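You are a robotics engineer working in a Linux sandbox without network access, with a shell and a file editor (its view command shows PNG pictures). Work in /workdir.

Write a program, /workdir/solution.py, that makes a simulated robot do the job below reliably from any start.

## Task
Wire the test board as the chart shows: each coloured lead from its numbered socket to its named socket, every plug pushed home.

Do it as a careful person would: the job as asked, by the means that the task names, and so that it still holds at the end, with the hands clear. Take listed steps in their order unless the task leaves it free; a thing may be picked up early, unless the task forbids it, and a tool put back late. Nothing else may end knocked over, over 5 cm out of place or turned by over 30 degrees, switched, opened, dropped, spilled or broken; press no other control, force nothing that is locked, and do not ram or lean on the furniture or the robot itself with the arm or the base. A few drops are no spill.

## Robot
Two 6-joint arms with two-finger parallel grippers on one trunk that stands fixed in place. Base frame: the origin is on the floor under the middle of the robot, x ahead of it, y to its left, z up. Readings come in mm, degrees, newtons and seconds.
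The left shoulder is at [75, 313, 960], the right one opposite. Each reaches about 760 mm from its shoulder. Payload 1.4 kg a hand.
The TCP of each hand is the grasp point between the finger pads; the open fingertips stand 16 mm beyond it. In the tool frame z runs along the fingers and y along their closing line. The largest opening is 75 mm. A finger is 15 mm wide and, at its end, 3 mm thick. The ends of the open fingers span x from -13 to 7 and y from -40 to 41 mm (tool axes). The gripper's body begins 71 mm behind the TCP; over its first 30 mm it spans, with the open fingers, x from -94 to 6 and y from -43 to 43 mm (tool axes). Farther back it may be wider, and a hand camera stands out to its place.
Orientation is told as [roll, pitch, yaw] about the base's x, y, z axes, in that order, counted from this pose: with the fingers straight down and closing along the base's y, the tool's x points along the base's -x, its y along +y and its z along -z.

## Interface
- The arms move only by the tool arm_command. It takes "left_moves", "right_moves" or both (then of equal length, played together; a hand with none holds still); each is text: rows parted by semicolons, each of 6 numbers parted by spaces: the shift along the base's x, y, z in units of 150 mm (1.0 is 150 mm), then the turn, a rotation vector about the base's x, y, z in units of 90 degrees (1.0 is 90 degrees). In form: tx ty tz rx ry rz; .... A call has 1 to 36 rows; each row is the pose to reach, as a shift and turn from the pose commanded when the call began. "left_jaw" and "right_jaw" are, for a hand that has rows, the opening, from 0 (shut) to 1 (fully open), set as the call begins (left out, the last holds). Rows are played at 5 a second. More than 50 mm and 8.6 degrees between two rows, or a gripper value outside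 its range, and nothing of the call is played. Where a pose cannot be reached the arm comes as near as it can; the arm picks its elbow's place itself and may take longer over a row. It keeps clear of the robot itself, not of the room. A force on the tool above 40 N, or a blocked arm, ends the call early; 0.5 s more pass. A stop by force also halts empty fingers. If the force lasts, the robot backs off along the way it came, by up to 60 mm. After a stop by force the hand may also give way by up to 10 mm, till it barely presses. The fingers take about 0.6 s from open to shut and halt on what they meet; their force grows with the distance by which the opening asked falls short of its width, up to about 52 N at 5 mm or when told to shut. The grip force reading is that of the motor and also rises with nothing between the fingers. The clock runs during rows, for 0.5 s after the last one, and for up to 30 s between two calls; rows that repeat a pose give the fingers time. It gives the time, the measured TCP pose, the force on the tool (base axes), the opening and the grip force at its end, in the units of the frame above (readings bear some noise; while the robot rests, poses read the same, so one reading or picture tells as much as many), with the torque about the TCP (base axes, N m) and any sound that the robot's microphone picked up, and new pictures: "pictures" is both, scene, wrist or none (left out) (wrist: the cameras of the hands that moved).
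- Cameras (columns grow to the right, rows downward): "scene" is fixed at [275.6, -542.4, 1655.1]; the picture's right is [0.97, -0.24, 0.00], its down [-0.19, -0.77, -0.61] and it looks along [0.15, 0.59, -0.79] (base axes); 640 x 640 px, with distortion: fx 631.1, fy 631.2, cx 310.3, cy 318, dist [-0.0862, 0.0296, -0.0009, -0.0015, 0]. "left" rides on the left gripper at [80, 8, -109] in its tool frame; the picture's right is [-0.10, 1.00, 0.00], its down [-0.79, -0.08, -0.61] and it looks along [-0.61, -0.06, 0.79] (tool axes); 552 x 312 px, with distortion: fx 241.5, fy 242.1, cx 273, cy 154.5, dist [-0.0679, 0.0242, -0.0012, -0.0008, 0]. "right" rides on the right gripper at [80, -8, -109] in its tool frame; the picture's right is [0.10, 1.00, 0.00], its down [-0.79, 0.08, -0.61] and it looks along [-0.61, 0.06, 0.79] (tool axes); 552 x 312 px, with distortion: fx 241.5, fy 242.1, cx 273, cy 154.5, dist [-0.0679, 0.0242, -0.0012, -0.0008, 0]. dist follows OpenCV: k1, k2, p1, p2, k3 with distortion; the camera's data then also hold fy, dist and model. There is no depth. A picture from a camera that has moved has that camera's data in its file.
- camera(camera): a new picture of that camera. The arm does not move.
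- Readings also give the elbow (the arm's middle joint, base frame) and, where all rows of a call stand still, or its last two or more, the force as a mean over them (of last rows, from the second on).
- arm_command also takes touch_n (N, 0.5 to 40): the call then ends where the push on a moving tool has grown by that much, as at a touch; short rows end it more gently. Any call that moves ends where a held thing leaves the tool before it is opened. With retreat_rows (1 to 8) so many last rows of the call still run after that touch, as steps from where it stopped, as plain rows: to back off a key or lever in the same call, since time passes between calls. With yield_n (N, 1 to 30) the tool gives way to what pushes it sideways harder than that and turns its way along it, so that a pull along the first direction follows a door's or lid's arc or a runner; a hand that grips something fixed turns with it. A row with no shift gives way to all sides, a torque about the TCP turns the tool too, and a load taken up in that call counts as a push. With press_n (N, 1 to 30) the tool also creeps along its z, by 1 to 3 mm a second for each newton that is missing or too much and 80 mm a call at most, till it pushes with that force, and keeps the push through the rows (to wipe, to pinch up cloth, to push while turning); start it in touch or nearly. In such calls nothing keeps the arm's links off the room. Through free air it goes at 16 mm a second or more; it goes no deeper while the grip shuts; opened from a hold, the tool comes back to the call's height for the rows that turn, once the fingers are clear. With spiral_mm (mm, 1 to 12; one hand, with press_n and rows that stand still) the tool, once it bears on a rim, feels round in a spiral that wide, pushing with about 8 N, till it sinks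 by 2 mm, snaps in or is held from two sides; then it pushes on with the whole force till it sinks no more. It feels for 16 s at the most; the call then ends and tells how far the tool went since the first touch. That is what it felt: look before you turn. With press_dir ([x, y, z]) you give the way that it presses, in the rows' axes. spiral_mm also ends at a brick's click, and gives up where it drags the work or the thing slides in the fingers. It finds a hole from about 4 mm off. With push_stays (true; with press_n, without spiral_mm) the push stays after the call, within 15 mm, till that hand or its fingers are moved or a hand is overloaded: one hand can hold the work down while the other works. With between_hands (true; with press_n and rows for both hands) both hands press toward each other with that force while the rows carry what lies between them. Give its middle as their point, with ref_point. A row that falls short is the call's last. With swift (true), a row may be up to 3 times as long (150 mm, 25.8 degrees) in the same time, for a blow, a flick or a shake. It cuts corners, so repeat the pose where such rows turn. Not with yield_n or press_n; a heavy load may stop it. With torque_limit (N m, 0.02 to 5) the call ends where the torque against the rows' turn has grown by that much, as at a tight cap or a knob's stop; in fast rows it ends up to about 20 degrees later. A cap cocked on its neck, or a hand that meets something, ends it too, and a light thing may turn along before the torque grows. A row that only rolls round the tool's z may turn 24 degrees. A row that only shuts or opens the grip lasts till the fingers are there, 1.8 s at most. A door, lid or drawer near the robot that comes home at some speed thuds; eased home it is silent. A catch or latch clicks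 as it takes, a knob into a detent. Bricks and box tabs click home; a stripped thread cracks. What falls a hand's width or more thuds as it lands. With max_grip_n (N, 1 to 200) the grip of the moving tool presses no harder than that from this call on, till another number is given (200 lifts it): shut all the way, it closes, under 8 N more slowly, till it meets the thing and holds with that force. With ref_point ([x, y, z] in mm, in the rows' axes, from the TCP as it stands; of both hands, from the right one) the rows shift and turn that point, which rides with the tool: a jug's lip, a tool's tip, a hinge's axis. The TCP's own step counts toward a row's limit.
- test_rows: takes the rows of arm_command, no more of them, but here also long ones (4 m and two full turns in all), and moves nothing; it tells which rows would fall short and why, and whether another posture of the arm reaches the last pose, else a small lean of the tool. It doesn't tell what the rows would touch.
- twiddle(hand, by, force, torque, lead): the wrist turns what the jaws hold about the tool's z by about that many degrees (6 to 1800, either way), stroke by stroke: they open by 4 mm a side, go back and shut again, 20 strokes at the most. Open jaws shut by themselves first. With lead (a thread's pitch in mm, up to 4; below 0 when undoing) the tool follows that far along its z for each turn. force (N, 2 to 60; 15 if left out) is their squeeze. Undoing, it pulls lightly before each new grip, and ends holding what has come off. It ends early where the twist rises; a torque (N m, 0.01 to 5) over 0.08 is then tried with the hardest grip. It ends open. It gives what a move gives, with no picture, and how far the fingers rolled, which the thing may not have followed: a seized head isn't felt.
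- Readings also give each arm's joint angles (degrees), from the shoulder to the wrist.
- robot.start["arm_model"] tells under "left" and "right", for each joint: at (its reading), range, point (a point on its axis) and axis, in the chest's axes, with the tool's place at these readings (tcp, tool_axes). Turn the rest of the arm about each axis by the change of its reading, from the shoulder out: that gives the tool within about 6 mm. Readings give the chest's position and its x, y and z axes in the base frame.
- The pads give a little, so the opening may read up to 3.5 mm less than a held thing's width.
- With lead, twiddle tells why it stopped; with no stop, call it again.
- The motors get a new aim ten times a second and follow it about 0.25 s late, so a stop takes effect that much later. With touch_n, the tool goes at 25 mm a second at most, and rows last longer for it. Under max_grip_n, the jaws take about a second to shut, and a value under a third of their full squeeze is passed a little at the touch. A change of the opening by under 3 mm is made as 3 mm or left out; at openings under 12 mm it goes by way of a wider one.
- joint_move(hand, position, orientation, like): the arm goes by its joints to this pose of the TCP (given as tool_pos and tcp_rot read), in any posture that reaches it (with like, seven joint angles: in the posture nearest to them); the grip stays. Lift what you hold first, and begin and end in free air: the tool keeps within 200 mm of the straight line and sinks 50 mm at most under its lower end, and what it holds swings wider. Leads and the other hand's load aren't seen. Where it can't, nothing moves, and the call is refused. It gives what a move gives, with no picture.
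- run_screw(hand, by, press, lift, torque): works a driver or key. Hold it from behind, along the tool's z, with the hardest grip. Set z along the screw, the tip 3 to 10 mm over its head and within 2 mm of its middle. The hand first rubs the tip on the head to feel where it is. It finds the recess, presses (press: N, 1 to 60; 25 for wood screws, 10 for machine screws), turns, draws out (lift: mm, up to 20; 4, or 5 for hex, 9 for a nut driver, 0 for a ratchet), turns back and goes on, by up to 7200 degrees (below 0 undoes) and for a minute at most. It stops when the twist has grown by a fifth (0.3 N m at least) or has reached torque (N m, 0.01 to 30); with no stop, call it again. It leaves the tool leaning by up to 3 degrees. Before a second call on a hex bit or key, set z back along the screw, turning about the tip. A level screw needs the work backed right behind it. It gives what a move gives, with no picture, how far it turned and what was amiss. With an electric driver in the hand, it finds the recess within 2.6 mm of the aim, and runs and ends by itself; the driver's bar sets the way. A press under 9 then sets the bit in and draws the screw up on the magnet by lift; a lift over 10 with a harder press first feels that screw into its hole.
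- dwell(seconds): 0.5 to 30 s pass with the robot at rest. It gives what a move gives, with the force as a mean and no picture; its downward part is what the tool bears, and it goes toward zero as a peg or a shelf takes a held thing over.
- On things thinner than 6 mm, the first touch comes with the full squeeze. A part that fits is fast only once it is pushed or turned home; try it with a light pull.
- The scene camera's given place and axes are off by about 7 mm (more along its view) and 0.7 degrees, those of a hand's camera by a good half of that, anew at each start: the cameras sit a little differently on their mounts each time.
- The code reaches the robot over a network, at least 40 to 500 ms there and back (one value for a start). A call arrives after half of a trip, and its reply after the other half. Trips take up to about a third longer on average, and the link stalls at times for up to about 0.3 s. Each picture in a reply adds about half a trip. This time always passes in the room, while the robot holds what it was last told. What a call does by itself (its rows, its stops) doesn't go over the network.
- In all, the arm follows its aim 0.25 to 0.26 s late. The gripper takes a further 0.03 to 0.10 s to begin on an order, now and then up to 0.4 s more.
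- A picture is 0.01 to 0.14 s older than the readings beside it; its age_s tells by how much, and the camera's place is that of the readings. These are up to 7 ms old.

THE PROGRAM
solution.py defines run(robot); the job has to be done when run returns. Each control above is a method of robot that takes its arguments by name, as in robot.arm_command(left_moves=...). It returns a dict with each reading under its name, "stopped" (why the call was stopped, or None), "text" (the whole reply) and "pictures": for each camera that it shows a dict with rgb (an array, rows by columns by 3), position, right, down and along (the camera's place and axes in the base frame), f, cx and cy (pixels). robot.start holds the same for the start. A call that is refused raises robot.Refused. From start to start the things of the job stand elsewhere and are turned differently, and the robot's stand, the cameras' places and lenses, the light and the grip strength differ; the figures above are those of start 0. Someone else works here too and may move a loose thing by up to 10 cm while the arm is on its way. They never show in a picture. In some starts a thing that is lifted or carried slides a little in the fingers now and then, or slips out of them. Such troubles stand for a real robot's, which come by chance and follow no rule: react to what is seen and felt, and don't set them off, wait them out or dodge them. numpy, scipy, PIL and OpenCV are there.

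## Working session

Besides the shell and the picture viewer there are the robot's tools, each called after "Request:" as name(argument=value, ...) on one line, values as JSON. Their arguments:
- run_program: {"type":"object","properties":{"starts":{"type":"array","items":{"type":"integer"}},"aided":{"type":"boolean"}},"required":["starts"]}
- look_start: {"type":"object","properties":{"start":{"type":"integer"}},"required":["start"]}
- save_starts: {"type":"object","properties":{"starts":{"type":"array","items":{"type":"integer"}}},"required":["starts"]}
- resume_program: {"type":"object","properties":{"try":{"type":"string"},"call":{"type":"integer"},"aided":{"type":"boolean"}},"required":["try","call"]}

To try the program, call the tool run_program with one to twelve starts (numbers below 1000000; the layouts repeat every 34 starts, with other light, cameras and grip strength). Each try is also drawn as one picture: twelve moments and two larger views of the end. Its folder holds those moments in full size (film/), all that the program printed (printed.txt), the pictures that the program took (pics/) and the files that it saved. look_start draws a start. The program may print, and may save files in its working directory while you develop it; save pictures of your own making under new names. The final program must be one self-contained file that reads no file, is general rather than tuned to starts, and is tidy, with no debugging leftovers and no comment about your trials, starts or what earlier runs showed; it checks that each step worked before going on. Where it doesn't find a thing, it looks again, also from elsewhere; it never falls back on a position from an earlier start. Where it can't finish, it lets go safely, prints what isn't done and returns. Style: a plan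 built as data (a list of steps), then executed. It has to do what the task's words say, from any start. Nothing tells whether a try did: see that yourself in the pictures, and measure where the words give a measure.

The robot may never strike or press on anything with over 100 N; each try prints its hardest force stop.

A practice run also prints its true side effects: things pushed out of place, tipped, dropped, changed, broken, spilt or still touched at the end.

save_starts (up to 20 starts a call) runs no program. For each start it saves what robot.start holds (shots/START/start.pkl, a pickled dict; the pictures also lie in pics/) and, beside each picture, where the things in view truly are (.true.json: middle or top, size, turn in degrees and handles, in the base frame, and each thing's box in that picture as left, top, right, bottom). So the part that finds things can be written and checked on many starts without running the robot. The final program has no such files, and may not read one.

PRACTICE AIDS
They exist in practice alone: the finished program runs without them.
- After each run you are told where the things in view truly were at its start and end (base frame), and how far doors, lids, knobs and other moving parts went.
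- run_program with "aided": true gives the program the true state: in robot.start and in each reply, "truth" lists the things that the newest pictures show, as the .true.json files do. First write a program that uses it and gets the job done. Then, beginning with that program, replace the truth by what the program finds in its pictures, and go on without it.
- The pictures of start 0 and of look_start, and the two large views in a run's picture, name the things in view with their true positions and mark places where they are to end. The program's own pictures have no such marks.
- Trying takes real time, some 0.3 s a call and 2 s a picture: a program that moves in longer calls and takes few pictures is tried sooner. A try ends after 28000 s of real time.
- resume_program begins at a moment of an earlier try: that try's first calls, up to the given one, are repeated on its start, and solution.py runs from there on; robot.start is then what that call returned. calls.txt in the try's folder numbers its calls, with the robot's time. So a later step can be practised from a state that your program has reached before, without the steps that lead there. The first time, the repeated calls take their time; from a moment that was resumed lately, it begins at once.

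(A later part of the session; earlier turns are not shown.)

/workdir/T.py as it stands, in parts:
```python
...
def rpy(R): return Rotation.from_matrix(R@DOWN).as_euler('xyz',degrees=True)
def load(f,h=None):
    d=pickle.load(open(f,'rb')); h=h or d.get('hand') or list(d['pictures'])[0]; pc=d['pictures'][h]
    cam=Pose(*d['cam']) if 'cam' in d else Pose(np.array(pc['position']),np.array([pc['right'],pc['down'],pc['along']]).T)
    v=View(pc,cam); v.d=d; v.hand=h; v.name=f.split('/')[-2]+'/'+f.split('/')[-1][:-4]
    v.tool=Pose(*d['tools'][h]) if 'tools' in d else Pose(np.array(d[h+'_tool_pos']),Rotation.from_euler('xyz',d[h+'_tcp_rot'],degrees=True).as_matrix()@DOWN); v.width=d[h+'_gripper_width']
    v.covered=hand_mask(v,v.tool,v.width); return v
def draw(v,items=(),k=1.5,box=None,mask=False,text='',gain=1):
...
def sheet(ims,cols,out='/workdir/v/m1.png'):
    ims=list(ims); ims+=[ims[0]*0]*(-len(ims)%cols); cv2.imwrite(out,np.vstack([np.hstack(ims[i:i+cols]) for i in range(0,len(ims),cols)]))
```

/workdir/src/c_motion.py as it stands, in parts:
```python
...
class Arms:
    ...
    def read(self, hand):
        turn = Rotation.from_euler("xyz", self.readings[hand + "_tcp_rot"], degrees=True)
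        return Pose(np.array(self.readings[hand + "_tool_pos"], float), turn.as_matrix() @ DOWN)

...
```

```bash
cd /workdir; cat src/a_base.py src/b_fit.py
```

```text
"""Wires the test board as its chart shows.

Lengths are in mm, angles in degrees, forces in N, all in the robot's base frame unless told.
"""
import itertools
from collections import namedtuple

import cv2
import numpy as np
from scipy.optimize import least_squares, linear_sum_assignment
from scipy.spatial.transform import Rotation

HANDS = ("left", "right")
SIDE = {"left": 1, "right": -1}
OTHER = {"left": "right", "right": "left"}
UP = np.array([0.0, 0.0, 1.0])
TABLE_Z = 740.0

Pose = namedtuple("Pose", "p R")


class Failed(Exception):
    """A step did not do what it should."""


# ---------------------------------------------------------------- geometry

def unit(v):
    v = np.asarray(v, float)
    return v / np.maximum(np.linalg.norm(v, axis=-1, keepdims=True), 1e-9)


def dist(a, b=0.0):
    return np.linalg.norm(np.asarray(a, float) - b, axis=-1)


def wrap(angle, period=360.0):
    return (angle + period / 2) % period - period / 2


def heading(v):
    return np.degrees(np.arctan2(v[1], v[0]))


def rx(a):
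    c, s = np.cos(np.radians(a)), np.sin(np.radians(a))
    return np.array([[1, 0, 0], [0, c, -s], [0, s, c]])


def ry(a):
    c, s = np.cos(np.radians(a)), np.sin(np.radians(a))
    return np.array([[c, 0, s], [0, 1, 0], [-s, 0, c]])


def rz(a):
    c, s = np.cos(np.radians(a)), np.sin(np.radians(a))
    return np.array([[c, -s, 0], [s, c, 0], [0, 0, 1]])


def rotvec(R):
    return Rotation.from_matrix(R).as_rotvec()


def rotmat(v):
    return Rotation.from_rotvec(v).as_matrix()


def angle_of(R):
    return np.degrees(np.arccos(np.clip((np.trace(R) - 1) / 2, -1, 1)))


def place(pose, points):
    """Points given in the frame of a pose, in the outer frame."""
    return pose.p + np.asarray(points, float) @ pose.R.T


def compose(a, b):
    return Pose(a.p + a.R @ b.p, a.R @ b.R)


def inverse(a):
    return Pose(-a.R.T @ a.p, a.R.T)


def shifted(pose, by):
    return Pose(pose.p + by, pose.R)


DOWN = np.diag([-1.0, 1.0, -1.0])


def pointing(yaw, tilt):
    """Tool axes with the fingers raised by tilt from straight down toward yaw, camera below."""
    return rz(yaw) @ ry(-tilt) @ DOWN


# ---------------------------------------------------------------- the arms

JOINT_RANGE = np.array([[-148, 173], [-88, 118], [14, 175], [-88, 88], [2, 178], [-118, 118]], float)
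JOINT_STIFFNESS = np.array([200.0, 400.0, 200.0, 15.0, 15.0, 15.0])  # N m per radian
UPPER_ARM, FOREARM, WRIST_DROP = 264.0, np.array([245.0, 0.0, 60.0]), 74.0
WRIST_TO_TCP = np.array([44.0, 0.0, 166.3])


def shoulder(hand):
    return np.array([60.0, 300.0 * SIDE[hand], 960.0])


def forward(hand, q):
    """The tool's pose, and each joint's axis and place, at joint angles q."""
    s = SIDE[hand]
    swing = rz(-s * q[0])
    p2 = shoulder(hand) + 20 * swing[:, 0]
    p3 = p2 + UPPER_ARM * (swing @ ry(q[1]))[:, 2]
    p4 = p3 + swing @ ry(q[1] + q[2] - 90) @ FOREARM
    r4 = swing @ ry(q[1] + q[2] + q[3] - 180)
    wrist = p4 - WRIST_DROP * r4[:, 2]
    r5 = r4 @ rx(s * (q[4] - 90))
    R = r5 @ rz(s * q[5]) @ DOWN
    axes = np.array([-s * UP, swing[:, 1], swing[:, 1], swing[:, 1], s * r4[:, 0], s * r5[:, 2]])
    return Pose(wrist + R @ WRIST_TO_TCP, R), axes, np.array([shoulder(hand), p2, p3, p4, wrist, wrist])


def joints(hand, pose):
    """Joint angles for a tool pose, and a number above 0 if it is too far away."""
    s = SIDE[hand]
    d = pose.p - pose.R @ WRIST_TO_TCP - shoulder(hand)
    azimuth = heading(d)
    m = rz(-azimuth) @ pose.R @ DOWN
    pitch = -np.arctan2(m[0, 2], m[2, 2])
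    lean, roll = np.degrees([-np.arcsin(np.clip(m[1, 2], -1, 1)), np.arctan2(m[1, 0], m[1, 1])])
    r = np.hypot(d[0], d[1]) - 20 - WRIST_DROP * np.sin(pitch)
    z = d[2] + WRIST_DROP * np.cos(pitch)
    fore = dist(FOREARM)
    cosine = (r * r + z * z - UPPER_ARM ** 2 - fore ** 2) / (2 * UPPER_ARM * fore)
    bend = np.arccos(np.clip(cosine, -1, 1))
    q2 = np.degrees(np.arctan2(r, z) - np.arctan2(fore * np.sin(bend), UPPER_ARM + fore * np.cos(bend)))
    q3 = np.degrees(bend + np.arctan2(FOREARM[2], FOREARM[0]))
    q = np.array([-s * azimuth, q2, q3, 180 - np.degrees(pitch) - q2 - q3, 90 + s * lean, s * roll])
    return q, max(cosine - 1, 0.0)


# ---------------------------------------------------------------- pictures

class View:
    """One picture with its camera."""

    def __init__(self, picture, pose):
        self.picture, self.pose = picture, pose
        self.rgb = np.asarray(picture["rgb"], np.float32)
        self.focal = np.array([picture["f"], picture.get("fy", picture["f"])], float)
        self.centre = np.array([picture["cx"], picture["cy"]], float)
        self.dist = np.asarray(picture.get("dist", np.zeros(5)), float)
        self.covered = np.zeros(self.rgb.shape[:2], np.uint8)

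    def pixels(self, points):
        """Where points show; those behind or far beside the camera land outside the picture."""
        c = (np.asarray(points, float) - self.pose.p) @ self.pose.R
        depth = np.maximum(c[..., 2], 1e-3)
        x, y = np.clip(c[..., 0] / depth, -2, 2), np.clip(c[..., 1] / depth, -2, 2)
        k1, k2, p1, p2, k3 = self.dist
        r2 = x * x + y * y
        gain = 1 + r2 * (k1 + r2 * (k2 + r2 * k3))
        u = x * gain + 2 * p1 * x * y + p2 * (r2 + 2 * x * x)
        v = y * gain + p1 * (r2 + 2 * y * y) + 2 * p2 * x * y
        return np.stack([u, v], -1) * self.focal + self.centre

    def rays(self, pixels):
        pixels = np.asarray(pixels, float)
        K = np.array([[self.focal[0], 0, self.centre[0]], [0, self.focal[1], self.centre[1]], [0, 0, 1]])
        flat = cv2.undistortPoints(pixels.reshape(-1, 1, 2), K, self.dist)[:, 0]
        return unit(np.c_[flat, np.ones(len(flat))] @ self.pose.R.T).reshape(pixels.shape[:-1] + (3,))

    def inside(self, pixels, margin=0.0):
        size = np.array(self.rgb.shape[1::-1])
        return ((pixels >= margin) & (pixels <= size - 1 - margin)).all(-1)

    def sample(self, pixels, image=None):
        image = self.rgb if image is None else image
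        flat = np.asarray(pixels, np.float32).reshape(-1, 2)
        grid = np.zeros((len(flat) // 1024 + 1, 1024, 2), np.float32)
        grid.reshape(-1, 2)[:len(flat)] = flat
        values = cv2.remap(image, grid, None, cv2.INTER_LINEAR, borderMode=cv2.BORDER_REPLICATE)
        return values.reshape((-1,) + image.shape[2:])[:len(flat)].reshape(pixels.shape[:-1] + image.shape[2:])


# ---------------------------------------------------------------- fitting models to edges

Edges = namedtuple("Edges", "points along weight bright")


def box_hides(eye, points, low, high):
    """Whether a box lies between the eye and the points (all in the box's frame)."""
    way = eye - points
    way = np.where(np.abs(way) < 1e-6, 1e-6, way)
    a, b = (np.asarray(low) - points) / way, (np.asarray(high) - points) / way
    enter, leave = np.minimum(a, b).max(-1), np.maximum(a, b).min(-1)
    return (leave > np.maximum(enter, 0)) & (enter < 1)


def trace_edges(view, points, along, reach, bright=None):
    """Seeks the picture's edge across each model edge.

    Gives the offset in pixels, its strength, the strength right on the model's edge, and how
    the offset follows a move of the point. With bright (a step toward the brighter side), only
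    edges of that sense count.
    """
    at = view.pixels(points)
    tangent = unit(view.pixels(points + 0.3 * along) - at)
    normal = tangent[..., ::-1] * [1, -1]
    slope = np.stack([((view.pixels(points + 0.3 * axis) - at) * normal).sum(-1) / 0.3 for axis in np.eye(3)], -1)
    pace = max(0.5, reach / 8)
    count = int(np.ceil(reach / pace)) + 1
    offsets = np.arange(-count, count + 1) * pace
    line = at[..., None, :] + normal[..., None, :] * offsets[:, None]
    colour = sum(view.sample(line + k * tangent[..., None, :]) for k in (-1.2, 0.0, 1.2)) / 3
    change = colour[..., 2:, :] - colour[..., :-2, :]
    strength = np.sqrt((change ** 2).sum(-1))
    if bright is not None:
        sense = np.sign((slope * bright).sum(-1))[..., None]
        strength = strength * (change.sum(-1) * sense >= 0)
    offsets = offsets[1:-1]
    best = (np.sqrt(strength) * (1 - 0.4 * (offsets / offsets[-1]) ** 2)).argmax(-1).clip(1, len(offsets) - 2)
    before, peak, after = (np.take_along_axis(strength, best[..., None] + k, -1)[..., 0] for k in (-1, 0, 1))
    offset = offsets[best] + pace * np.clip(0.5 * (before - after) / np.minimum(before - 2 * peak + after, -1e-3), -1, 1)
    seen = view.inside(at, 2)
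    return offset, peak * seen, strength[..., count - 1] * seen, slope


def fit_poses(views, p, R, model, prior, spread, reaches):
    """Refines many poses of a model at once.

    model(eye) gives the edges that show from eye, in the model's frame. The poses are drawn
    toward prior, whose spread is a 6 by 6 matrix (mm and radians). Gives places, axes and
    each pose's support in the pictures.
    """
    precision = np.linalg.inv(spread)
    for reach in reaches:
        away = np.c_[p - prior.p, rotvec(R @ np.swapaxes(prior.R, -1, -2))]
        normal, pull = np.tile(precision, (len(p), 1, 1)), -away @ precision
        support = -0.5 * np.einsum("hi,ij,hj->h", away, precision, away)
        for view in views:
            edges = model(np.einsum("hji,hj->hi", R, view.pose.p - p))
            turned = [None if v is None else v @ np.swapaxes(R, 1, 2) for v in (edges.points, edges.along, edges.bright)]
            points = turned[0] + p[:, None]
            offset, strength, on_edge, slope = trace_edges(view, points, turned[1], reach, turned[2])
            weight = edges.weight * (view.sample(view.pixels(points), view.covered) == 0)
            support += (weight * (np.log1p(on_edge / 6) - 0.6)).sum(1)
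            scale = max(0.4, reach / 3)
            weight = weight * strength ** 2 / (strength ** 2 + 64) / (scale ** 2 + offset ** 2)
            jacobian = np.concatenate([slope, np.cross(turned[0], slope)], -1)
            normal += np.einsum("hn,hni,hnj->hij", weight, jacobian, jacobian)
            pull += np.einsum("hn,hni->hi", weight * offset, jacobian)
        step = np.linalg.solve(normal, pull[..., None])[..., 0]
        p, R = p + step[:, :3], rotmat(step[:, 3:]) @ R
    return p, R, support


def spread_of(mm, degrees, axes=np.eye(3)):
    """The spread of a pose, from standard deviations along and about the given axes."""
    frame = np.kron(np.eye(2), axes)
    return frame @ np.diag(np.r_[np.ones(3) * mm, np.radians(np.ones(3) * degrees)] ** 2) @ frame.T


# ---------------------------------------------------------------- the hand in its own camera
# Points on the open finger at +y, in the tool's frame.

FINGER_OUTSIDE = np.array([(4.5, 40.9, 14.5), (4.5, 45.3, -9.5), (4.5, 62.0, -50.0)])
FINGER_INSIDE = np.array([(-8.5, 37.5, 11.5), (-15.5, 37.5, 0.5), (-26.5, 37.5, -14.5), (-40.5, 37.5, -36.5)])
FINGER_END = np.array([4.5, 39.2, 15.8])
OPEN = 75.0


def hand_mask(view, tool, width):
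    """The pixels that the camera's own gripper covers."""
    tip = np.r_[FINGER_OUTSIDE[:2], FINGER_INSIDE[:2], [FINGER_END, (4.5, 37.5, 15.8)]]
    root = np.r_[FINGER_OUTSIDE[1:], FINGER_INSIDE[1:], [(4.5, 63, -70), (-58, 37.5, -55)]]
    parts = [(part - [0, (OPEN - width) / 2, 0]) * [1, s, 1] for part in (tip, root) for s in (1, -1)]
    parts.append(np.array(list(itertools.product((4.5,), (-20 - width * 0.6, 20 + width * 0.6), (-60, -125)))))
    mask = np.zeros(view.rgb.shape[:2], np.uint8)
    for part in parts:
        cv2.fillConvexPoly(mask, cv2.convexHull(view.pixels(place(tool, part)).round().astype(np.int32)), 1)
    return cv2.dilate(mask, np.ones((3, 3), np.uint8))


def fit_mount(pictures, mount):
    """The camera's true pose on its tool, from the outline of the open fingers."""
    rows = []
    for s in (1, -1):
        for line, out in ((FINGER_OUTSIDE * [1, s, 1], s), (FINGER_INSIDE * [1, s, 1], -s)):
            rows += [np.r_[a + t * (b - a), unit(b - a), 0, out, 0]
                     for a, b in zip(line, line[1:]) for t in np.linspace(0.15, 0.85, 6)]
        rows += [np.r_[FINGER_END * [1, s, 1], 0, 1, 0, UP]] * 4
    points, along, bright = np.split(np.array(rows), 3, axis=1)
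    starts = mount.p + np.array(list(itertools.product((-5.0, 0.0, 5.0), repeat=3)))
    p, R, support = fit_poses([View(picture, mount) for picture in pictures], starts, np.tile(np.eye(3), (27, 1, 1)),
                              lambda eye: Edges(points - mount.p, along, np.ones((len(eye), len(points))), bright),
                              Pose(mount.p, np.eye(3)), spread_of(4, 0.2), (8, 6, 4, 3, 2, 1.5, 1.5))
    best = support.argmax()
    return compose(inverse(Pose(p[best] - R[best] @ mount.p, R[best])), mount)


# ---------------------------------------------------------------- the board
# Its frame: origin on the wood under the middle of the numbered row, x toward the named row, y along the rows.

SOCKETS = 8
PITCH, NAMED_X, SOCKET_Z, BOARD_Z = 42.0, 95.0, 22.0, TABLE_Z + 15
BAR = np.array([[-14.0, -167.0, 0.0], [14.0, 167.0, SOCKET_Z]])
BLOCK = np.array([[-12.0, -13.0, 0.0], [12.0, 13.0, SOCKET_Z]])
WOOD = np.array([[-54.0, -179.0], [163.0, 179.0]])
NUMBER_LABEL = np.array([[-41.0, -15.0], [-19.0, 15.0]])
NAME_LABEL = np.array([[57.0, -20.0], [73.0, 20.0]])
HOLE = np.array([[-4.35, -6.0], [4.35, 6.0]])

Socket = namedtuple("Socket", "named index")


def mouth(socket):
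    """The middle of a socket's opening, in the board's frame."""
    return np.array([NAMED_X * socket.named, ((SOCKETS - 1) / 2 - socket.index) * PITCH, SOCKET_Z])


def board_edges():
    rows = []

    def outline(corners, z, inside_bright, sides, count):
        (x0, y0), (x1, y1) = corners[0][:2], corners[1][:2]
        for t in (np.arange(count) + 0.7) / (count + 0.4):
            x, y = x0 + t * (x1 - x0), y0 + t * (y1 - y0)
            for side, point, inward in (("f", (x0, y), (1, 0)), ("b", (x1, y), (-1, 0)),
                                        ("r", (x, y0), (0, 1)), ("l", (x, y1), (0, -1))):
                if side in sides:
                    rows.append([*point, z, inward[1], inward[0], 0, *np.multiply(inward, inside_bright), 0])

    for index in range(SOCKETS):
        near, far = mouth(Socket(False, index))[:2], mouth(Socket(True, index))[:2]
        outline(NUMBER_LABEL + near, 0, 1, "fbrl", 4)
        outline(NAME_LABEL + near, 0, 1, "fb", 4)
        outline(HOLE + far, SOCKET_Z, -1, "fbrl", 3)
        outline(BLOCK[:, :2] + far, SOCKET_Z, 1, "brl", 3)
    outline(BAR, 0, -1, "f", 24)
    outline(BAR, SOCKET_Z, -1, "b", 24)
    outline(BAR, SOCKET_Z, -1, "rl", 4)
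    return np.split(np.array(rows, float), 3, axis=1)


BOARD_EDGES = board_edges()


def board_model(eye):
    points, along, bright = BOARD_EDGES
    boxes = [BAR] + [BLOCK + mouth(Socket(True, index)) * [1, 1, 0] for index in range(SOCKETS)]
    hidden = np.any([box_hides(eye[:, None], points, low + 0.6, high - 0.6) for low, high in boxes], 0)
    return Edges(points, along, 1.0 - hidden, bright)


def fit_board(view, guess, doubt=4.0):
    """The board as this picture shows it, from a guess good to about doubt, and its support."""
    steps = (-1.5, 0, 1.5)
    starts = guess.p + doubt * np.array(list(itertools.product(steps, steps, (0,))))
    p, R, support = fit_poses([view], starts, np.tile(guess.R, (len(starts), 1, 1)), board_model, guess,
                              spread_of(2 * doubt, doubt / 2), (7, 6, 5, 4, 3, 2, 1.5, 1.5))
    best = support.argmax()
    return Pose(p[best], R[best]), support[best]


def seek_board(view):
    """Finds the board anywhere on the table, by its blue bar and white labels on brown wood.

    The camera may look some degrees off its readings, so several leans of it are tried.
    """
    warmth = np.log((view.rgb[..., 0] + 8) / (view.rgb[..., 2] + 8))
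    warmth = np.clip(warmth - np.median(warmth[view.covered == 0]), -0.5, 0.5) * (view.covered == 0)
    cell, half = 4.0, np.array([112.0, 200.0])
    around = np.stack(np.mgrid[-half[0]:half[0]:cell, -half[1]:half[1]:cell], -1)
    kernels = {}
    for yaw in range(-18, 19, 3):
        x, y = np.moveaxis(around @ rz(yaw)[:2, :2], -1, 0)
        on_wood = (x > WOOD[0, 0]) & (np.abs(y) < WOOD[1, 1])
        label = (x > NUMBER_LABEL[0, 0]) & (x < NUMBER_LABEL[1, 0]) & (np.abs(wrap(y - PITCH / 2, PITCH)) < NUMBER_LABEL[1, 1])
        label |= (x > NAME_LABEL[0, 0]) & (x < NAME_LABEL[1, 0])
        low = on_wood * ((x < BAR[0, 0] - 2) | ((x > 42) & (x < 80))) - 2.0 * label * (np.abs(y) < 168)
        kernels[yaw] = (low.astype(np.float32), -np.float32((np.abs(x) < BAR[1, 0]) & (np.abs(y) < BAR[1, 1])))
    ground = np.stack(np.mgrid[120:780:cell, -480:600:cell], -1)
    found = []
    for a, b in itertools.product(range(-8, 9, 4), repeat=2):
        lean = Pose(view.pose.p - rx(a) @ ry(b) @ view.pose.p, rx(a) @ ry(b))
        flats = []
        for z in (BOARD_Z, BOARD_Z + SOCKET_Z):
            pixels = view.pixels(place(lean, np.dstack([ground, np.full(ground.shape[:2], z)])))
            flats.append(np.float32(view.sample(pixels, np.float32(warmth)) * view.inside(pixels)))
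        for yaw, pair in kernels.items():
            score = sum(cv2.matchTemplate(flat, kernel, cv2.TM_CCORR) for flat, kernel in zip(flats, pair))
            i, j = np.unravel_index(score.argmax(), score.shape)
            found.append((score[i, j], compose(lean, Pose(np.r_[ground[i, j] + half, BOARD_Z], rz(yaw)))))
    found.sort(key=lambda item: -item[0])
    best = max((fit_board(view, guess, 6.0) for _, guess in found[:6]), key=lambda item: item[1])[0]
    return max((fit_board(view, shifted(best, k * PITCH * best.R[:, 1])) for k in range(-3, 4)), key=lambda item: item[1])


# ---------------------------------------------------------------- the plug
# Its frame: origin in the middle of the body's shoulder, z toward the tip, x along the body's wider side.

BODY = np.array([[-8.0, -7.0, -24.0], [8.0, 7.0, 0.0]])
TIP = np.array([[-5.25, -3.75, 0.0], [5.25, 3.75, 8.5]])
TIP_END = np.array([3.6, 2.9, 10.0])
ROUNDING, BOOT_END, BOOT_RADII = 1.2, -33.0, (4.5, 2.9)


def plug_edges():
    """Rows of point, direction, the normals of the two faces that meet there, and the rounding."""
    rows = []

    def edge(a, b, first, second, count, radius=0.0):
        first, second = unit(first), unit(second)
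        for t in (np.arange(count) + 0.8) / (count + 0.6):
            rows.append(np.r_[a + t * (b - a) - radius * (first + second), unit(b - a), first, second, radius])

    for sx, sy in itertools.product((1, -1), repeat=2):
        for (low, high), count, radius in ((BODY, 6, ROUNDING), (TIP, 3, 0.0)):
            corner = high * [sx, sy, 0]
            edge(corner + UP * low[2], corner + UP * high[2], (sx, 0, 0), (0, sy, 0), count, radius)
    for axis, sign in itertools.product((0, 1), (1, -1)):
        out, across = sign * np.eye(3)[axis], np.eye(3)[1 - axis]
        for half, z, first, second, radius in ((BODY[1], BODY[0, 2], out, -UP, ROUNDING), (BODY[1], 0, out, UP, ROUNDING),
                                               (TIP[1], 0, out, out, 0.0), (TIP[1], TIP[1, 2], out, out + UP, 0.0),
                                               (TIP_END, TIP_END[2], out + UP, UP, 0.0)):
            middle, span = out * half[axis] + UP * z, across * half[1 - axis]
            edge(middle - span, middle + span, first, second, 4 if radius else 3, radius)
    return np.split(np.array(rows), [3, 6, 9, 12], axis=1)


PLUG_EDGES = plug_edges()


def plug_model(eye):
    points, along, first, second, radius = PLUG_EDGES
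    way = unit(eye[:, None] - points)
    facing = np.stack([(way * first).sum(-1), (way * second).sum(-1)])
    front, outline = facing.max(0), facing.min(0) < 0
    weight = np.clip(front / 0.1, 0, 1) * np.where(outline | (first == second).all(1), 1.0, 0.4)
    grazing = unit(np.cross(way, along))
    grazing *= np.sign((grazing * (first + second)).sum(-1, keepdims=True))
    points = points + radius * np.where(outline[..., None], grazing, unit(first + second))
    sideways, toward = unit(np.cross(eye, UP))[:, None], unit(eye * [1, 1, 0])[:, None]
    t, sign = np.array([0.25, 0.55, 0.85] * 2)[:, None], np.repeat([1, -1], 3)[:, None]
    slant = sideways * sign * (BOOT_RADII[1] - BOOT_RADII[0]) + UP * (BOOT_END - BODY[0, 2])
    boot = sideways * sign * BOOT_RADII[0] + UP * BODY[0, 2] + t * slant
    points = np.concatenate([points, boot, toward * BOOT_RADII[1] + UP * BOOT_END], 1)
    along = np.concatenate([np.broadcast_to(along, way.shape), unit(slant), sideways], 1)
    weight = np.c_[weight, np.ones((len(eye), len(t))), np.full(len(eye), 2.0)]
    for (low, high), margin in ((BODY, 0.7), (TIP, 0.3)):
        weight = weight * ~box_hides(eye[:, None], points, low + margin, high - margin)
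    return Edges(points, along, weight, None)
```

```bash
cd /workdir; cat src/c_motion.py src/d_survey.py src/dev.py
```

```text
# ---------------------------------------------------------------- motion

class Arm:
    """What is known of one arm's errors: joint offsets, its flex under its weight, the camera's mount."""

    def __init__(self, hand):
        self.hand = hand
        self.offset, self.flex = np.zeros(6), np.zeros(6)
        self.mount = self.seen_mount = None

    def slip(self, q):
        """How far the joints truly are beyond their readings."""
        tool, axes, places = forward(self.hand, q)
        lever = (axes * np.cross(place(tool, [0, 0, -120]) - places, -UP)).sum(1)
        return self.offset + self.flex * lever / 300

    def true(self, read):
        q = joints(self.hand, read)[0]
        return forward(self.hand, q + self.slip(q))[0]

    def command(self, pose):
        q = joints(self.hand, pose)[0]
        return forward(self.hand, q - self.slip(q - self.offset))[0]

    def room(self, *poses):
        """The least room left to a joint's limit at these poses; below 0 if one is out of reach."""
        least = np.inf
        for pose in poses:
            q, excess = joints(self.hand, pose)
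            q = q - self.offset
            least = min(least, (q - JOINT_RANGE[:, 0]).min(), (JOINT_RANGE[:, 1] - q).min(), -50 * excess or np.inf)
        return least


class Arms:
    """Drives both arms. Poses given and returned are true ones, as far as the arms' errors are known."""

    def __init__(self, robot):
        self.robot = robot
        self.readings = dict(robot.start)
        self.arm = {hand: Arm(hand) for hand in HANDS}
        self.sent = {hand: self.read(hand) for hand in HANDS}

    def read(self, hand):
        turn = Rotation.from_euler("xyz", self.readings[hand + "_tcp_rot"], degrees=True)
        return Pose(np.array(self.readings[hand + "_tool_pos"], float), turn.as_matrix() @ DOWN)

    def pose(self, hand):
        return self.arm[hand].true(self.read(hand))

    def aim(self, hand):
        return self.arm[hand].true(self.sent[hand])

    def width(self, hand):
        return self.readings[hand + "_gripper_width"]

    def look(self, hand):
        reply = self.robot.camera(camera=hand)
        self.readings.update(reply)
        picture, arm = reply["pictures"][hand], self.arm[hand]
        if arm.mount is None:
            camera = Pose(np.array(picture["position"], float),
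                          np.array([picture["right"], picture["down"], picture["along"]], float).T)
            arm.mount = arm.seen_mount = fit_mount([picture], compose(inverse(self.read(hand)), camera))
        view = View(picture, compose(self.pose(hand), arm.mount))
        view.covered = hand_mask(view, self.pose(hand), self.width(hand))
        return view

    def play(self, paths, opening=None, **options):
        """Runs rows of poses, one list for each moving hand; tells whether all were played."""
        paths = {hand: [self.arm[hand].command(pose) for pose in path] for hand, path in paths.items()}
        for first in range(0, len(next(iter(paths.values()))), 24):
            request = {}
            for hand, path in paths.items():
                start = self.sent[hand]
                rows = [np.r_[(pose.p - start.p) / 150, rotvec(pose.R @ start.R.T) / (np.pi / 2)]
                        for pose in path[first:first + 24]]
                request[hand + "_moves"] = "; ".join(" ".join(f"{v:.5f}" for v in row) for row in rows)
                if opening and hand in opening and first == 0:
                    request[hand + "_jaw"] = min(opening[hand] / OPEN, 1.0)
            reply = self.robot.arm_command(**request, **options)
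            self.readings.update(reply)
            short = reply["stopped"] or "out of reach" in reply["text"]
            for hand, path in paths.items():
                self.sent[hand] = self.read(hand) if short else path[first:first + 24][-1]
            if short:
                return False
        return True

    def route(self, hand, goal, count, by_joints):
        start = self.aim(hand)
        parts = np.arange(1, count + 1) / count
        if by_joints:
            q0, q1 = joints(hand, start)[0], joints(hand, goal)[0]
            return [forward(hand, q0 + (q1 - q0) * f)[0] for f in parts]
        turn = rotvec(goal.R @ start.R.T)
        return [Pose(start.p + (goal.p - start.p) * f, rotmat(turn * f) @ start.R) for f in parts]

    def move(self, goals, by_joints=False, step=40.0, rest=0, **options):
        """Takes hands to their goals along a straight line, or evenly in their joints."""
        count = 1
        while True:
            paths = {hand: self.route(hand, goal, count, by_joints) for hand, goal in goals.items()}
            excess = max(max(dist(b.p, a.p) / step, angle_of(b.R @ a.R.T) / min(7.5, step / 5))
                         for hand, path in paths.items() for a, b in zip([self.aim(hand)] + path, path))
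            if excess <= 1:
                return self.play({hand: path + path[-1:] * rest for hand, path in paths.items()}, **options)
            count = max(count + 1, int(count * excess))

    def grip(self, hand, width, force=200, rows=4):
        self.play({hand: [self.aim(hand)] * rows}, opening={hand: width}, max_grip_n=force)
        return self.width(hand)

    def settle(self, hand, goal, within=0.6, tries=4):
        """Works against the joints' friction and sag until the tool reads at its goal."""
        for _ in range(tries):
            here, aim = self.pose(hand), self.aim(hand)
            if dist(goal.p, here.p) < within and angle_of(goal.R @ here.R.T) < 2 * within:
                break
            turn = rotmat(0.7 * rotvec(goal.R @ here.R.T))
            self.move({hand: Pose(aim.p + 0.9 * (goal.p - here.p), turn @ aim.R)}, rest=2)


# ---------------------------------------------------------------- finding the board and the arms' errors

Sighting = namedtuple("Sighting", "hand read board")  # a tool reading, and the board in that camera's frame

GOOD_BOARD = 250.0
HOME = {hand: Pose(np.array([280.0, 430.0 * SIDE[hand], 1000.0]), pointing(0, 0)) for hand in HANDS}
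FLEX = np.array([0.0, 0.2, 0.6, 1.0, 1.0, 0.5])


def calibrate(arms, sightings):
    """Sets the arms' errors so that all sightings agree on one level board, and gives that board."""
    doubt = np.r_[0.5, 0.5, 0.6, 4, 4, 4, 0.6, 0.8, 0.8, 0.8, 0.3, 0.3, 0.3]
    mounts = {hand: arms.arm[hand].seen_mount for hand in HANDS if arms.arm[hand].seen_mount}
    middle = [NAMED_X / 2, 0, SOCKET_Z / 2]

    def apply(x):
        for (hand, mount), y in zip(mounts.items(), x[3:].reshape(len(mounts), -1) * doubt):
            arm = arms.arm[hand]
            arm.offset, arm.flex = y[:6], FLEX * (1 + y[6])
            arm.mount = Pose(mount.p + y[7:10], rotmat(np.radians(y[10:])) @ mount.R)
        return Pose(np.array([x[0], x[1], BOARD_Z]), rz(x[2]))

    def misfit(x):
        board, rows = apply(x), [x[3:], [x[2] / 5]]
        for hand, read, seen in sightings:
            seen = compose(compose(arms.arm[hand].true(read), arms.arm[hand].mount), seen)
            rows += [place(seen, middle) - place(board, middle), np.degrees(rotvec(seen.R @ board.R.T)) * 4]
        return np.concatenate(rows)

    start = np.r_[450.0, 50.0, 0.0, np.zeros(len(mounts) * len(doubt))]
    return apply(least_squares(misfit, least_squares(misfit, start).x, loss="soft_l1", f_scale=2.0).x)


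def aimed_at(target, R, distance, lead=0.3):
    """The tool pose whose camera has the target just clear of its fingertips."""
    return Pose(target - R @ (np.array([80.0, 0.0, -109.0]) + distance * unit([-lead, 0, 1])), R)


def survey(arms):
    """Shows the board to each hand's camera from several postures; gives the board."""
    sightings, board = [], None
    for hand in HANDS:
        s, arm = SIDE[hand], arms.arm[hand]
        places = [(330, 100 * s), (300, 20 * s), (380, 180 * s)]
        if board is not None:
            places.insert(0, (np.clip(board.p[0] - 110, 270, 380), s * np.clip(s * board.p[1] + 30, -40, 200)))
        for x, y in places:
            spots = (Pose(np.array([x, y, 1010.0]), pointing(-10 * s, tilt)) for tilt in range(5, 45, 4))
            arms.move({hand: next(spot for spot in spots if arm.room(spot) > 4)}, by_joints=True, rest=2)
            view = arms.look(hand)
            seen, support = seek_board(view)
            if support > GOOD_BOARD:
                break
        else:
            raise Failed("the board was not found")
        for yaw, tilt, distance in ((None,) * 3, (0, 35, 240), (-45, 42, 260), (25, 15, 250), (-60, 10, 280), (0, 40, 200)):
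            if yaw is not None:
                spots = [aimed_at(place(board, [50, s * y, 10]), pointing(s * yaw, tilt), distance) for y in (0, 40, 80, 120)]
                spots = [spot for spot in spots if arm.room(spot) > 6 and place(spot, [95, 0, -122])[0] > 200]
                if not spots:
                    continue
                arms.move({hand: spots[0]}, by_joints=True, rest=2)
                view = arms.look(hand)
                seen, support = fit_board(view, board, 6.0)
            if support > GOOD_BOARD:
                sightings.append(Sighting(hand, arms.read(hand), compose(inverse(view.pose), seen)))
                board = calibrate(arms, sightings)
        arms.move({hand: HOME[hand]}, by_joints=True)
    return board


# ---- development hooks (not in the final file)
import pickle, time
def fmt(x):
    if isinstance(x,Pose): return str(np.round(x.p,1).tolist())+str(np.round(np.degrees(rotvec(x.R)),1).tolist())
    if isinstance(x,np.ndarray): return np.round(x,1).tolist()
    if isinstance(x,(float,np.floating)): return round(float(x),2)
    return x
def log(*a):
    with open('log.txt','a') as f: print(*[fmt(x) for x in a],file=f)
def rpy(R): return Rotation.from_matrix(R@DOWN).as_euler('xyz',degrees=True)
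_play,_look=Arms.play,Arms.look
_n=[0]
def play(s,paths,opening=None,**o):
    ok=_play(s,paths,opening,**o); r=s.readings
    for h in paths:
        log('  mv',h[0],'t',r['t'],s.pose(h).p,rpy(s.pose(h).R),'err',s.pose(h).p-paths[h][-1].p,'F',r.get(h+'_mean force',r[h+'_contact_force']),'w',s.width(h),(r['stopped'] or '')[:90],[l[:150] for l in r['text'].split('\n') if not l.startswith(('left_','right_','t:','chest')) and 'joints allow' not in l and 'stopped' not in l] or '')
    r.pop('left_mean force',None); r.pop('right_mean force',None)
    return ok
def look(s,h):
    v=_look(s,h); _n[0]+=1; v.n=_n[0]
    pickle.dump(dict(s.readings,hand=h,cam=tuple(v.pose),tools={k:tuple(s.pose(k)) for k in HANDS}),open('v%03d.pkl'%_n[0],'wb'))
    log('  look',h[0],_n[0],[(t['name'],t['centre'],t['yaw'],t['tilt']) for t in s.readings.get('truth',[]) if 'plug' in t['name'] and t['centre'][2]>765] or '')
    return v
Arms.play,Arms.look=play,look
def spy(name,show):
    f=globals()[name]
    def g(*a,**k):
        t=time.process_time(); r=f(*a,**k); log(name,'%.1fs'%(time.process_time()-t),*show(r,*a)); return r
    globals()[name]=g
spy('seek_board',lambda r,*a:r)
spy('calibrate',lambda r,arms,s:(r,s[-1].hand,arms.arm[s[-1].hand].offset,arms.arm[s[-1].hand].mount.p,'res',np.array([dist(compose(compose(arms.arm[x.hand].true(x.read),arms.arm[x.hand].mount),x.board).p,r.p) for x in s])))
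def restore(robot,f):
    b,arm,sent=pickle.load(open('/workdir/runs/'+f,'rb')); a=Arms(robot)
    for h in HANDS:
        vars(a.arm[h]).update(arm[h]); a.arm[h].mount=Pose(*arm[h]['mount']); a.arm[h].seen_mount=Pose(*arm[h]['seen_mount']); a.sent[h]=Pose(*sent[h])
    return a,Pose(*b)
def store(a,b,f='state.pkl'):
    pickle.dump((tuple(b),{h:vars(a.arm[h])|{k:tuple(getattr(a.arm[h],k)) for k in ('mount','seen_mount')} for h in HANDS},{h:tuple(a.sent[h]) for h in HANDS}),open(f,'wb'))
```

```bash
cd /workdir; cat exp.py; cat T.py; cat t.py; sed -n '/^def inhand/,$p' runs/019_start0/solution.py
```

```text
def inhand(a,h,v,beta,G=np.array([-3,0,11.]),up=17):
    T=a.pose(h); z=np.array([np.sin(np.radians(beta)),0,np.cos(np.radians(beta))]); g=compose(T,Pose(G+up*z,np.c_[[0,1,0],np.cross(z,[0,1,0]),z]))
    S=np.array(list(itertools.product((-4,0,4),(0,),(-4,0,4))))@T.R.T
    st=np.tile(g.p+S,(3,1)); Rs=np.repeat([rotmat(T.R[:,1]*np.radians(k))@g.R for k in (-12,0,12)],9,0)
    p,R,su=fit_poses([v],st,Rs,plug_model,g,spread_of([6,.7,6],[1,20,1],T.R),(6,4,3,2,2,1.5,1.5,1.5))
    i=su.argmax(); P=Pose(p[i],R[i]); L=compose(inverse(T),P); be=np.degrees(np.arctan2(L.R[0,2],L.R[2,2]))
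    log('inhand',su[i],L.p,'beta',be,'tilt',np.degrees(np.arccos(-P.R[2,2])),'centre',place(P,[0,0,-11.5]))
    return P,L,be

def give(hand,pose,force):
    q=joints(hand,pose)[0]; T,axes,places=forward(hand,q)
    torque=(axes*np.cross(place(T,[-6,0,12])-places,force)).sum(1)/1000
    return forward(hand,q+np.degrees(torque/JOINT_STIFFNESS))[0]
def run(robot):
    a,b=restore(robot,'019_start0/state.pkl'); h='left'
    P=shifted(a.pose(h),[-4,.5,-2]); a.settle(h,P,.5); v=a.look(h)
    A=a.aim(h)
    for dz in (3,6,9,12):
        a.move({h:shifted(A,-dz*UP)},step=5,rest=3); v=a.look(h)
    a.look('right')
    A=shifted(A,-12*UP)
    for F in (4,8,12,16,20,25,30):
        a.move({h:give(h,A,-F*UP)},step=10,rest=4); v=a.look(h)
        t=[t for t in a.readings['truth'] if t['name']=='orange plug' and t['centre'][2]>765]
        if t and t[0]['centre'][2]<789: break
    a.look('right')
    a.move({h:A},step=10,rest=3); a.look(h)
    a.grip(h,28); a.look(h)
    a.move({h:shifted(A,-50*A.R[:,2])},step=20,rest=3); a.look(h); a.look('right')
    store(a,b)
# offline helpers
import glob,pickle,time,sys,os
exec(''.join(open(f).read() for f in sorted(glob.glob('/workdir/src/[a-z]_*.py'))))
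np.set_printoptions(precision=1,suppress=True,linewidth=170)
def rpy(R): return Rotation.from_matrix(R@DOWN).as_euler('xyz',degrees=True)
def load(f,h=None):
    d=pickle.load(open(f,'rb')); h=h or d.get('hand') or list(d['pictures'])[0]; pc=d['pictures'][h]
    cam=Pose(*d['cam']) if 'cam' in d else Pose(np.array(pc['position']),np.array([pc['right'],pc['down'],pc['along']]).T)
    v=View(pc,cam); v.d=d; v.hand=h; v.name=f.split('/')[-2]+'/'+f.split('/')[-1][:-4]
    v.tool=Pose(*d['tools'][h]) if 'tools' in d else Pose(np.array(d[h+'_tool_pos']),Rotation.from_euler('xyz',d[h+'_tcp_rot'],degrees=True).as_matrix()@DOWN); v.width=d[h+'_gripper_width']
    v.covered=hand_mask(v,v.tool,v.width); return v
def draw(v,items=(),k=1.5,box=None,mask=False,text='',gain=1):
    im=np.clip(v.rgb[...,::-1]*gain,0,255).astype(np.uint8)
    x0,y0,x1,y1=box or (0,0,552,312)
    im=cv2.copyMakeBorder(im,200,200,200,200,0)[y0+200:y1+200,x0+200:x1+200]
    im=cv2.resize(im,None,fx=k,fy=k,interpolation=cv2.INTER_CUBIC)
    def P(u): return tuple(int(round(a)) for a in (np.array(u)-[x0,y0]+.5)*k-.5)
    if mask:
        for c in cv2.findContours(v.covered,cv2.RETR_LIST,cv2.CHAIN_APPROX_SIMPLE)[0]: cv2.polylines(im,[np.array([P(u[0]) for u in c])],True,(0,255,255))
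    for it in items:
        if isinstance(it,tuple) and len(it)==2 and callable(it[0]):
            m,ps=it; e=m((ps.R.T@(v.pose.p-ps.p))[None]); pts=e.points[0] if e.points.ndim==3 else e.points
            for u in v.pixels(place(ps,pts[e.weight[0]>.2])): cv2.circle(im,P(u),1,(255,0,255) if m is board_model else (0,255,0),-1)
        else:
            for u in v.pixels(np.atleast_2d(it)): cv2.circle(im,P(u),3,(255,255,0),1)
    im=np.ascontiguousarray(im[::-1,::-1]); cv2.putText(im,v.name+' '+text,(2,12),0,.42,(255,0,255),1); return im
def sheet(ims,cols,out='/workdir/v/m1.png'):
    ims=list(ims); ims+=[ims[0]*0]*(-len(ims)%cols); cv2.imwrite(out,np.vstack([np.hstack(ims[i:i+cols]) for i in range(0,len(ims),cols)]))
exec(open('T.py').read())
def white_of(v,b):
    pts=np.array([mouth(Socket(False,i))*[1,1,0]+[-30,y,0] for i in range(8) for y in(-11,11)]); u=v.pixels(place(b,pts)); ok=v.inside(u,2)&(v.sample(u,v.covered)==0)
    return np.median(v.sample(u)[ok],0)
def blobs(v,white):
    c=cv2.GaussianBlur(v.rgb,(0,0),.8)/white; ch=(c-c.mean(-1,keepdims=True))/(c.mean(-1,keepdims=True)+.08)
    m=((dist(ch)>.42)&(v.covered==0)).astype(np.uint8); m=cv2.morphologyEx(m,cv2.MORPH_OPEN,np.ones((6,6),np.uint8))
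    n,lab,st,cen=cv2.connectedComponentsWithStats(m)
    return [(cen[i],st[i,4],np.median(c[lab==i],0)) for i in range(1,n)]
np.set_printoptions(precision=2)
for s in (4,9,14,23,33):
    v1=load(f'runs/015_start{s}/v001.pkl'); b,_=seek_board(v1); w=white_of(v1,b); v=load(f'runs/015_start{s}/v003.pkl')
    B=sorted(blobs(v,w),key=lambda x:-x[0][0]); print(s,w,len(B))
    if s in(14,23):
        for c,a,col in B: print('   ',c.round(),a,col)
    if s in (14,23,9):
        print('  plugs'); v=load(f'runs/015_start{s}/v005.pkl')
        for c,a,col in blobs(v,w): 
            if a<200: print('   ',c.round(),a,col)
def inhand(a,h,v,beta,G=np.array([-3,0,11.]),up=17):
    T=a.pose(h); z=np.array([np.sin(np.radians(beta)),0,np.cos(np.radians(beta))]); g=compose(T,Pose(G+up*z,np.c_[[0,1,0],np.cross(z,[0,1,0]),z]))
    S=np.array(list(itertools.product((-4,0,4),(0,),(-4,0,4))))@T.R.T
    st=np.tile(g.p+S,(3,1)); Rs=np.repeat([rotmat(T.R[:,1]*np.radians(k))@g.R for k in (-12,0,12)],9,0)
    p,R,su=fit_poses([v],st,Rs,plug_model,g,spread_of([6,.7,6],[1,20,1],T.R),(6,4,3,2,2,1.5,1.5,1.5))
    i=su.argmax(); P=Pose(p[i],R[i]); L=compose(inverse(T),P); be=np.degrees(np.arctan2(L.R[0,2],L.R[2,2]))
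    log('inhand',su[i],L.p,'beta',be,'tilt',np.degrees(np.arccos(-P.R[2,2])),'centre',place(P,[0,0,-11.5]))
    return P,L,be
def run(robot):
    a,b=restore(robot,'018_start0/state.pkl'); h='left'
    a.sent['right']=a.arm['right'].command(HOME['right'])
    y=mouth(Socket(False,3))[1]
    R=b.R@pointing(0,35); G=np.array([-3,0,11.])
    def at(x,z): return Pose(place(b,[x,y,z])-R@G,R)
    v=a.look(h); P,L,be=inhand(a,h,v,90)
    W=Pose(place(b,[60,y-110,110]),pointing(80,45)); log('room',a.arm['right'].room(W),W.p)
    a.move({'right':W},by_joints=True,rest=2); a.look('right')
    a.move({h:at(48,23)},step=20,rest=2); a.settle(h,at(48,23),1); v=a.look(h); inhand(a,h,v,be)
    bias=a.aim(h).p-a.pose(h).p; Rb=a.aim(h).R
    def arc(al,over): al=np.radians(al); return Pose(at(14+max(3.75*np.cos(al)+27*np.sin(al),7*np.cos(al)+17*np.sin(al))-over,6.5+27*np.cos(al)).p+bias,Rb)
    for rows in ([(55,0),(55,3),(55,7.5),(50,7.5),(45,7.5),(40,7.5),(35,7.5)],[(30,7.5),(25,7.5),(20,7.5)],[(15,7.5),(10,7.5),(5,7.5),(0,7.5)],[(0,9),(0,10.5)],[(0,12),(0,13.5)],[(0,15),(0,16.5)],[(0,18),(0,19.5)]):
        a.play({h:[arc(*r) for r in rows+rows[-1:]*3]}); v=a.look(h); P,L,be=inhand(a,h,v,be-5)
        t=[t for t in a.readings['truth'] if t['name']=='orange plug' and t['centre'][2]>765]
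        if t and t[0]['tilt']<3: break
    a.look('right')
    a.grip(h,0,200,6)
    a.move({h:at(26,34.5)},step=10); a.move({h:at(26,75)},step=20,rest=2); inhand(a,h,a.look(h),be); a.look('right')
    y=mouth(Socket(True,1))[1]
    a.move({h:at(95,70)},step=20,rest=2); a.move({h:at(95,56)},step=10,rest=2); a.settle(h,at(95,56),1); inhand(a,h,a.look(h),be); a.look('right')
    store(a,b)
```

View /workdir/v/m3.png

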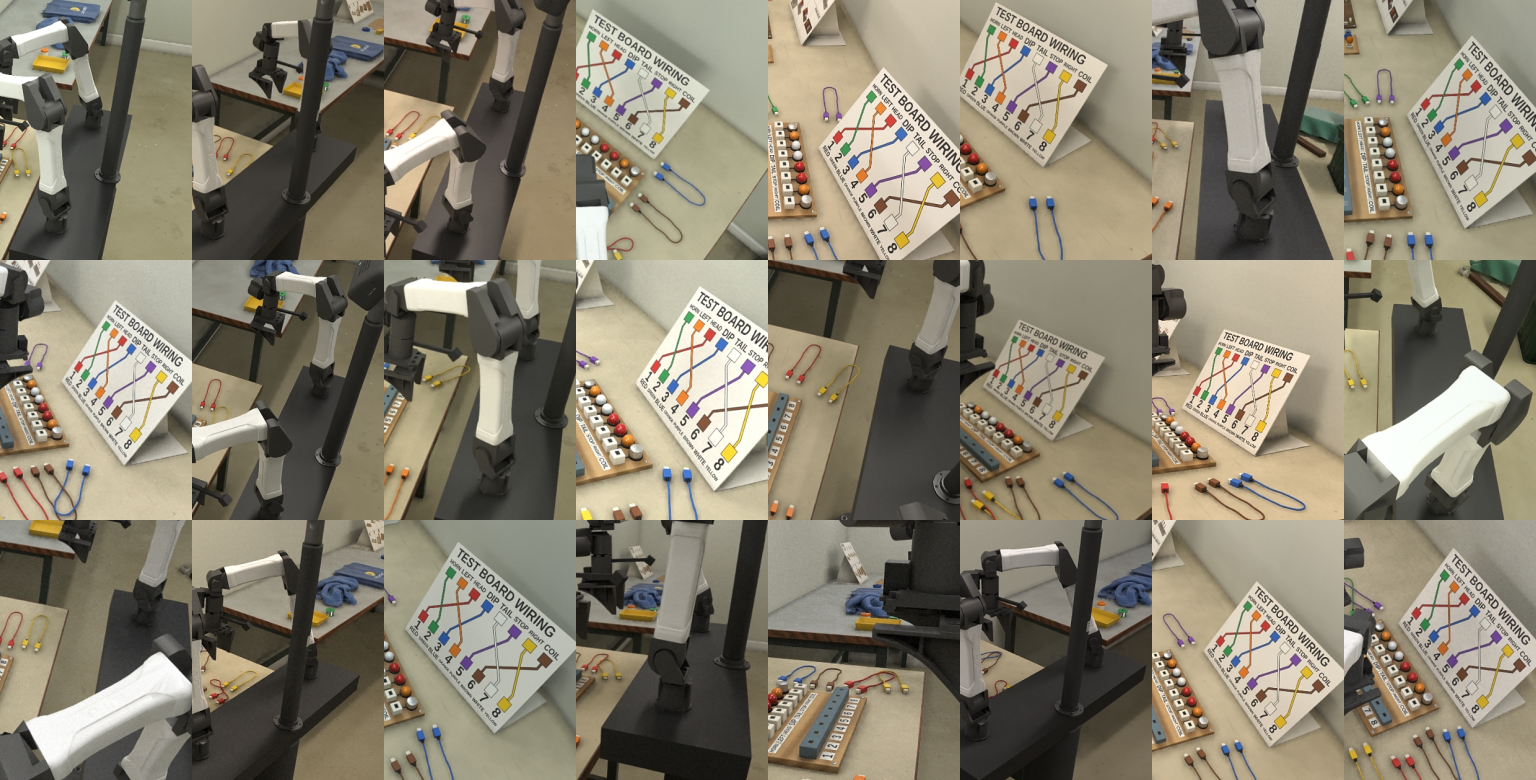

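View /workdir/start0/pics/000_scene.png

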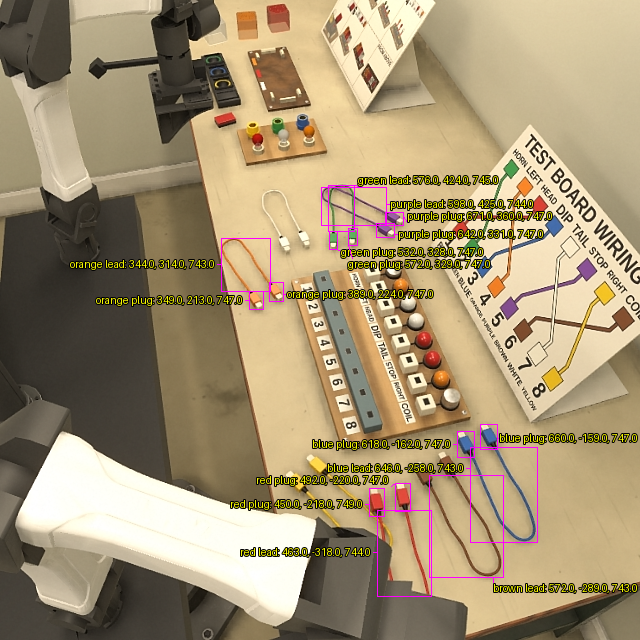

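```bash
cd /workdir; cat > t2.py <<'E'
exec(open('T.py').read())
ims=[]
for s in (4,9,14,23,33):
    v=load(f'runs/015_start{s}/v003.pkl'); ims.append(draw(v,k=1.3))
    print(s,v.tool.p,rpy(v.tool.R),[ (t['name'],t.get('centre'),t.get('size'),t.get('yaw'),t.get('tilt')) for t in v.d.get('truth',[]) if 'plug' not in t['name'] and 'lead' not in t['name']])
sheet(ims,2)
E
python3 t2.py; ls runs | tr '\n' ' '
```

```text
4 [ 419.    99.6 1058.9] [ -0.2 -49.4   0.1] []
9 [ 418.6  101.7 1058.7] [  0.1 -49.4   0.1] []
14 [ 418.9   99.  1057.8] [ -0.2 -49.3   0.3] []
23 [ 419.   100.  1057.4] [ -0.3 -49.5   0.4] []
33 [ 419.1   99.6 1058.2] [ -0.2 -49.6   0.2] []
003_start0 004_start0 005_start0 006_start0 007_start0 008_start0 009_start0 010_start0 011_start0 012_start0 013_start0 014_start0 015_start14 015_start23 015_start33 015_start4 015_start9 016_start23 016_start33 017_start0 017_start33 017_start4 017_start9 018_start0 019_start0 020_start0 
```

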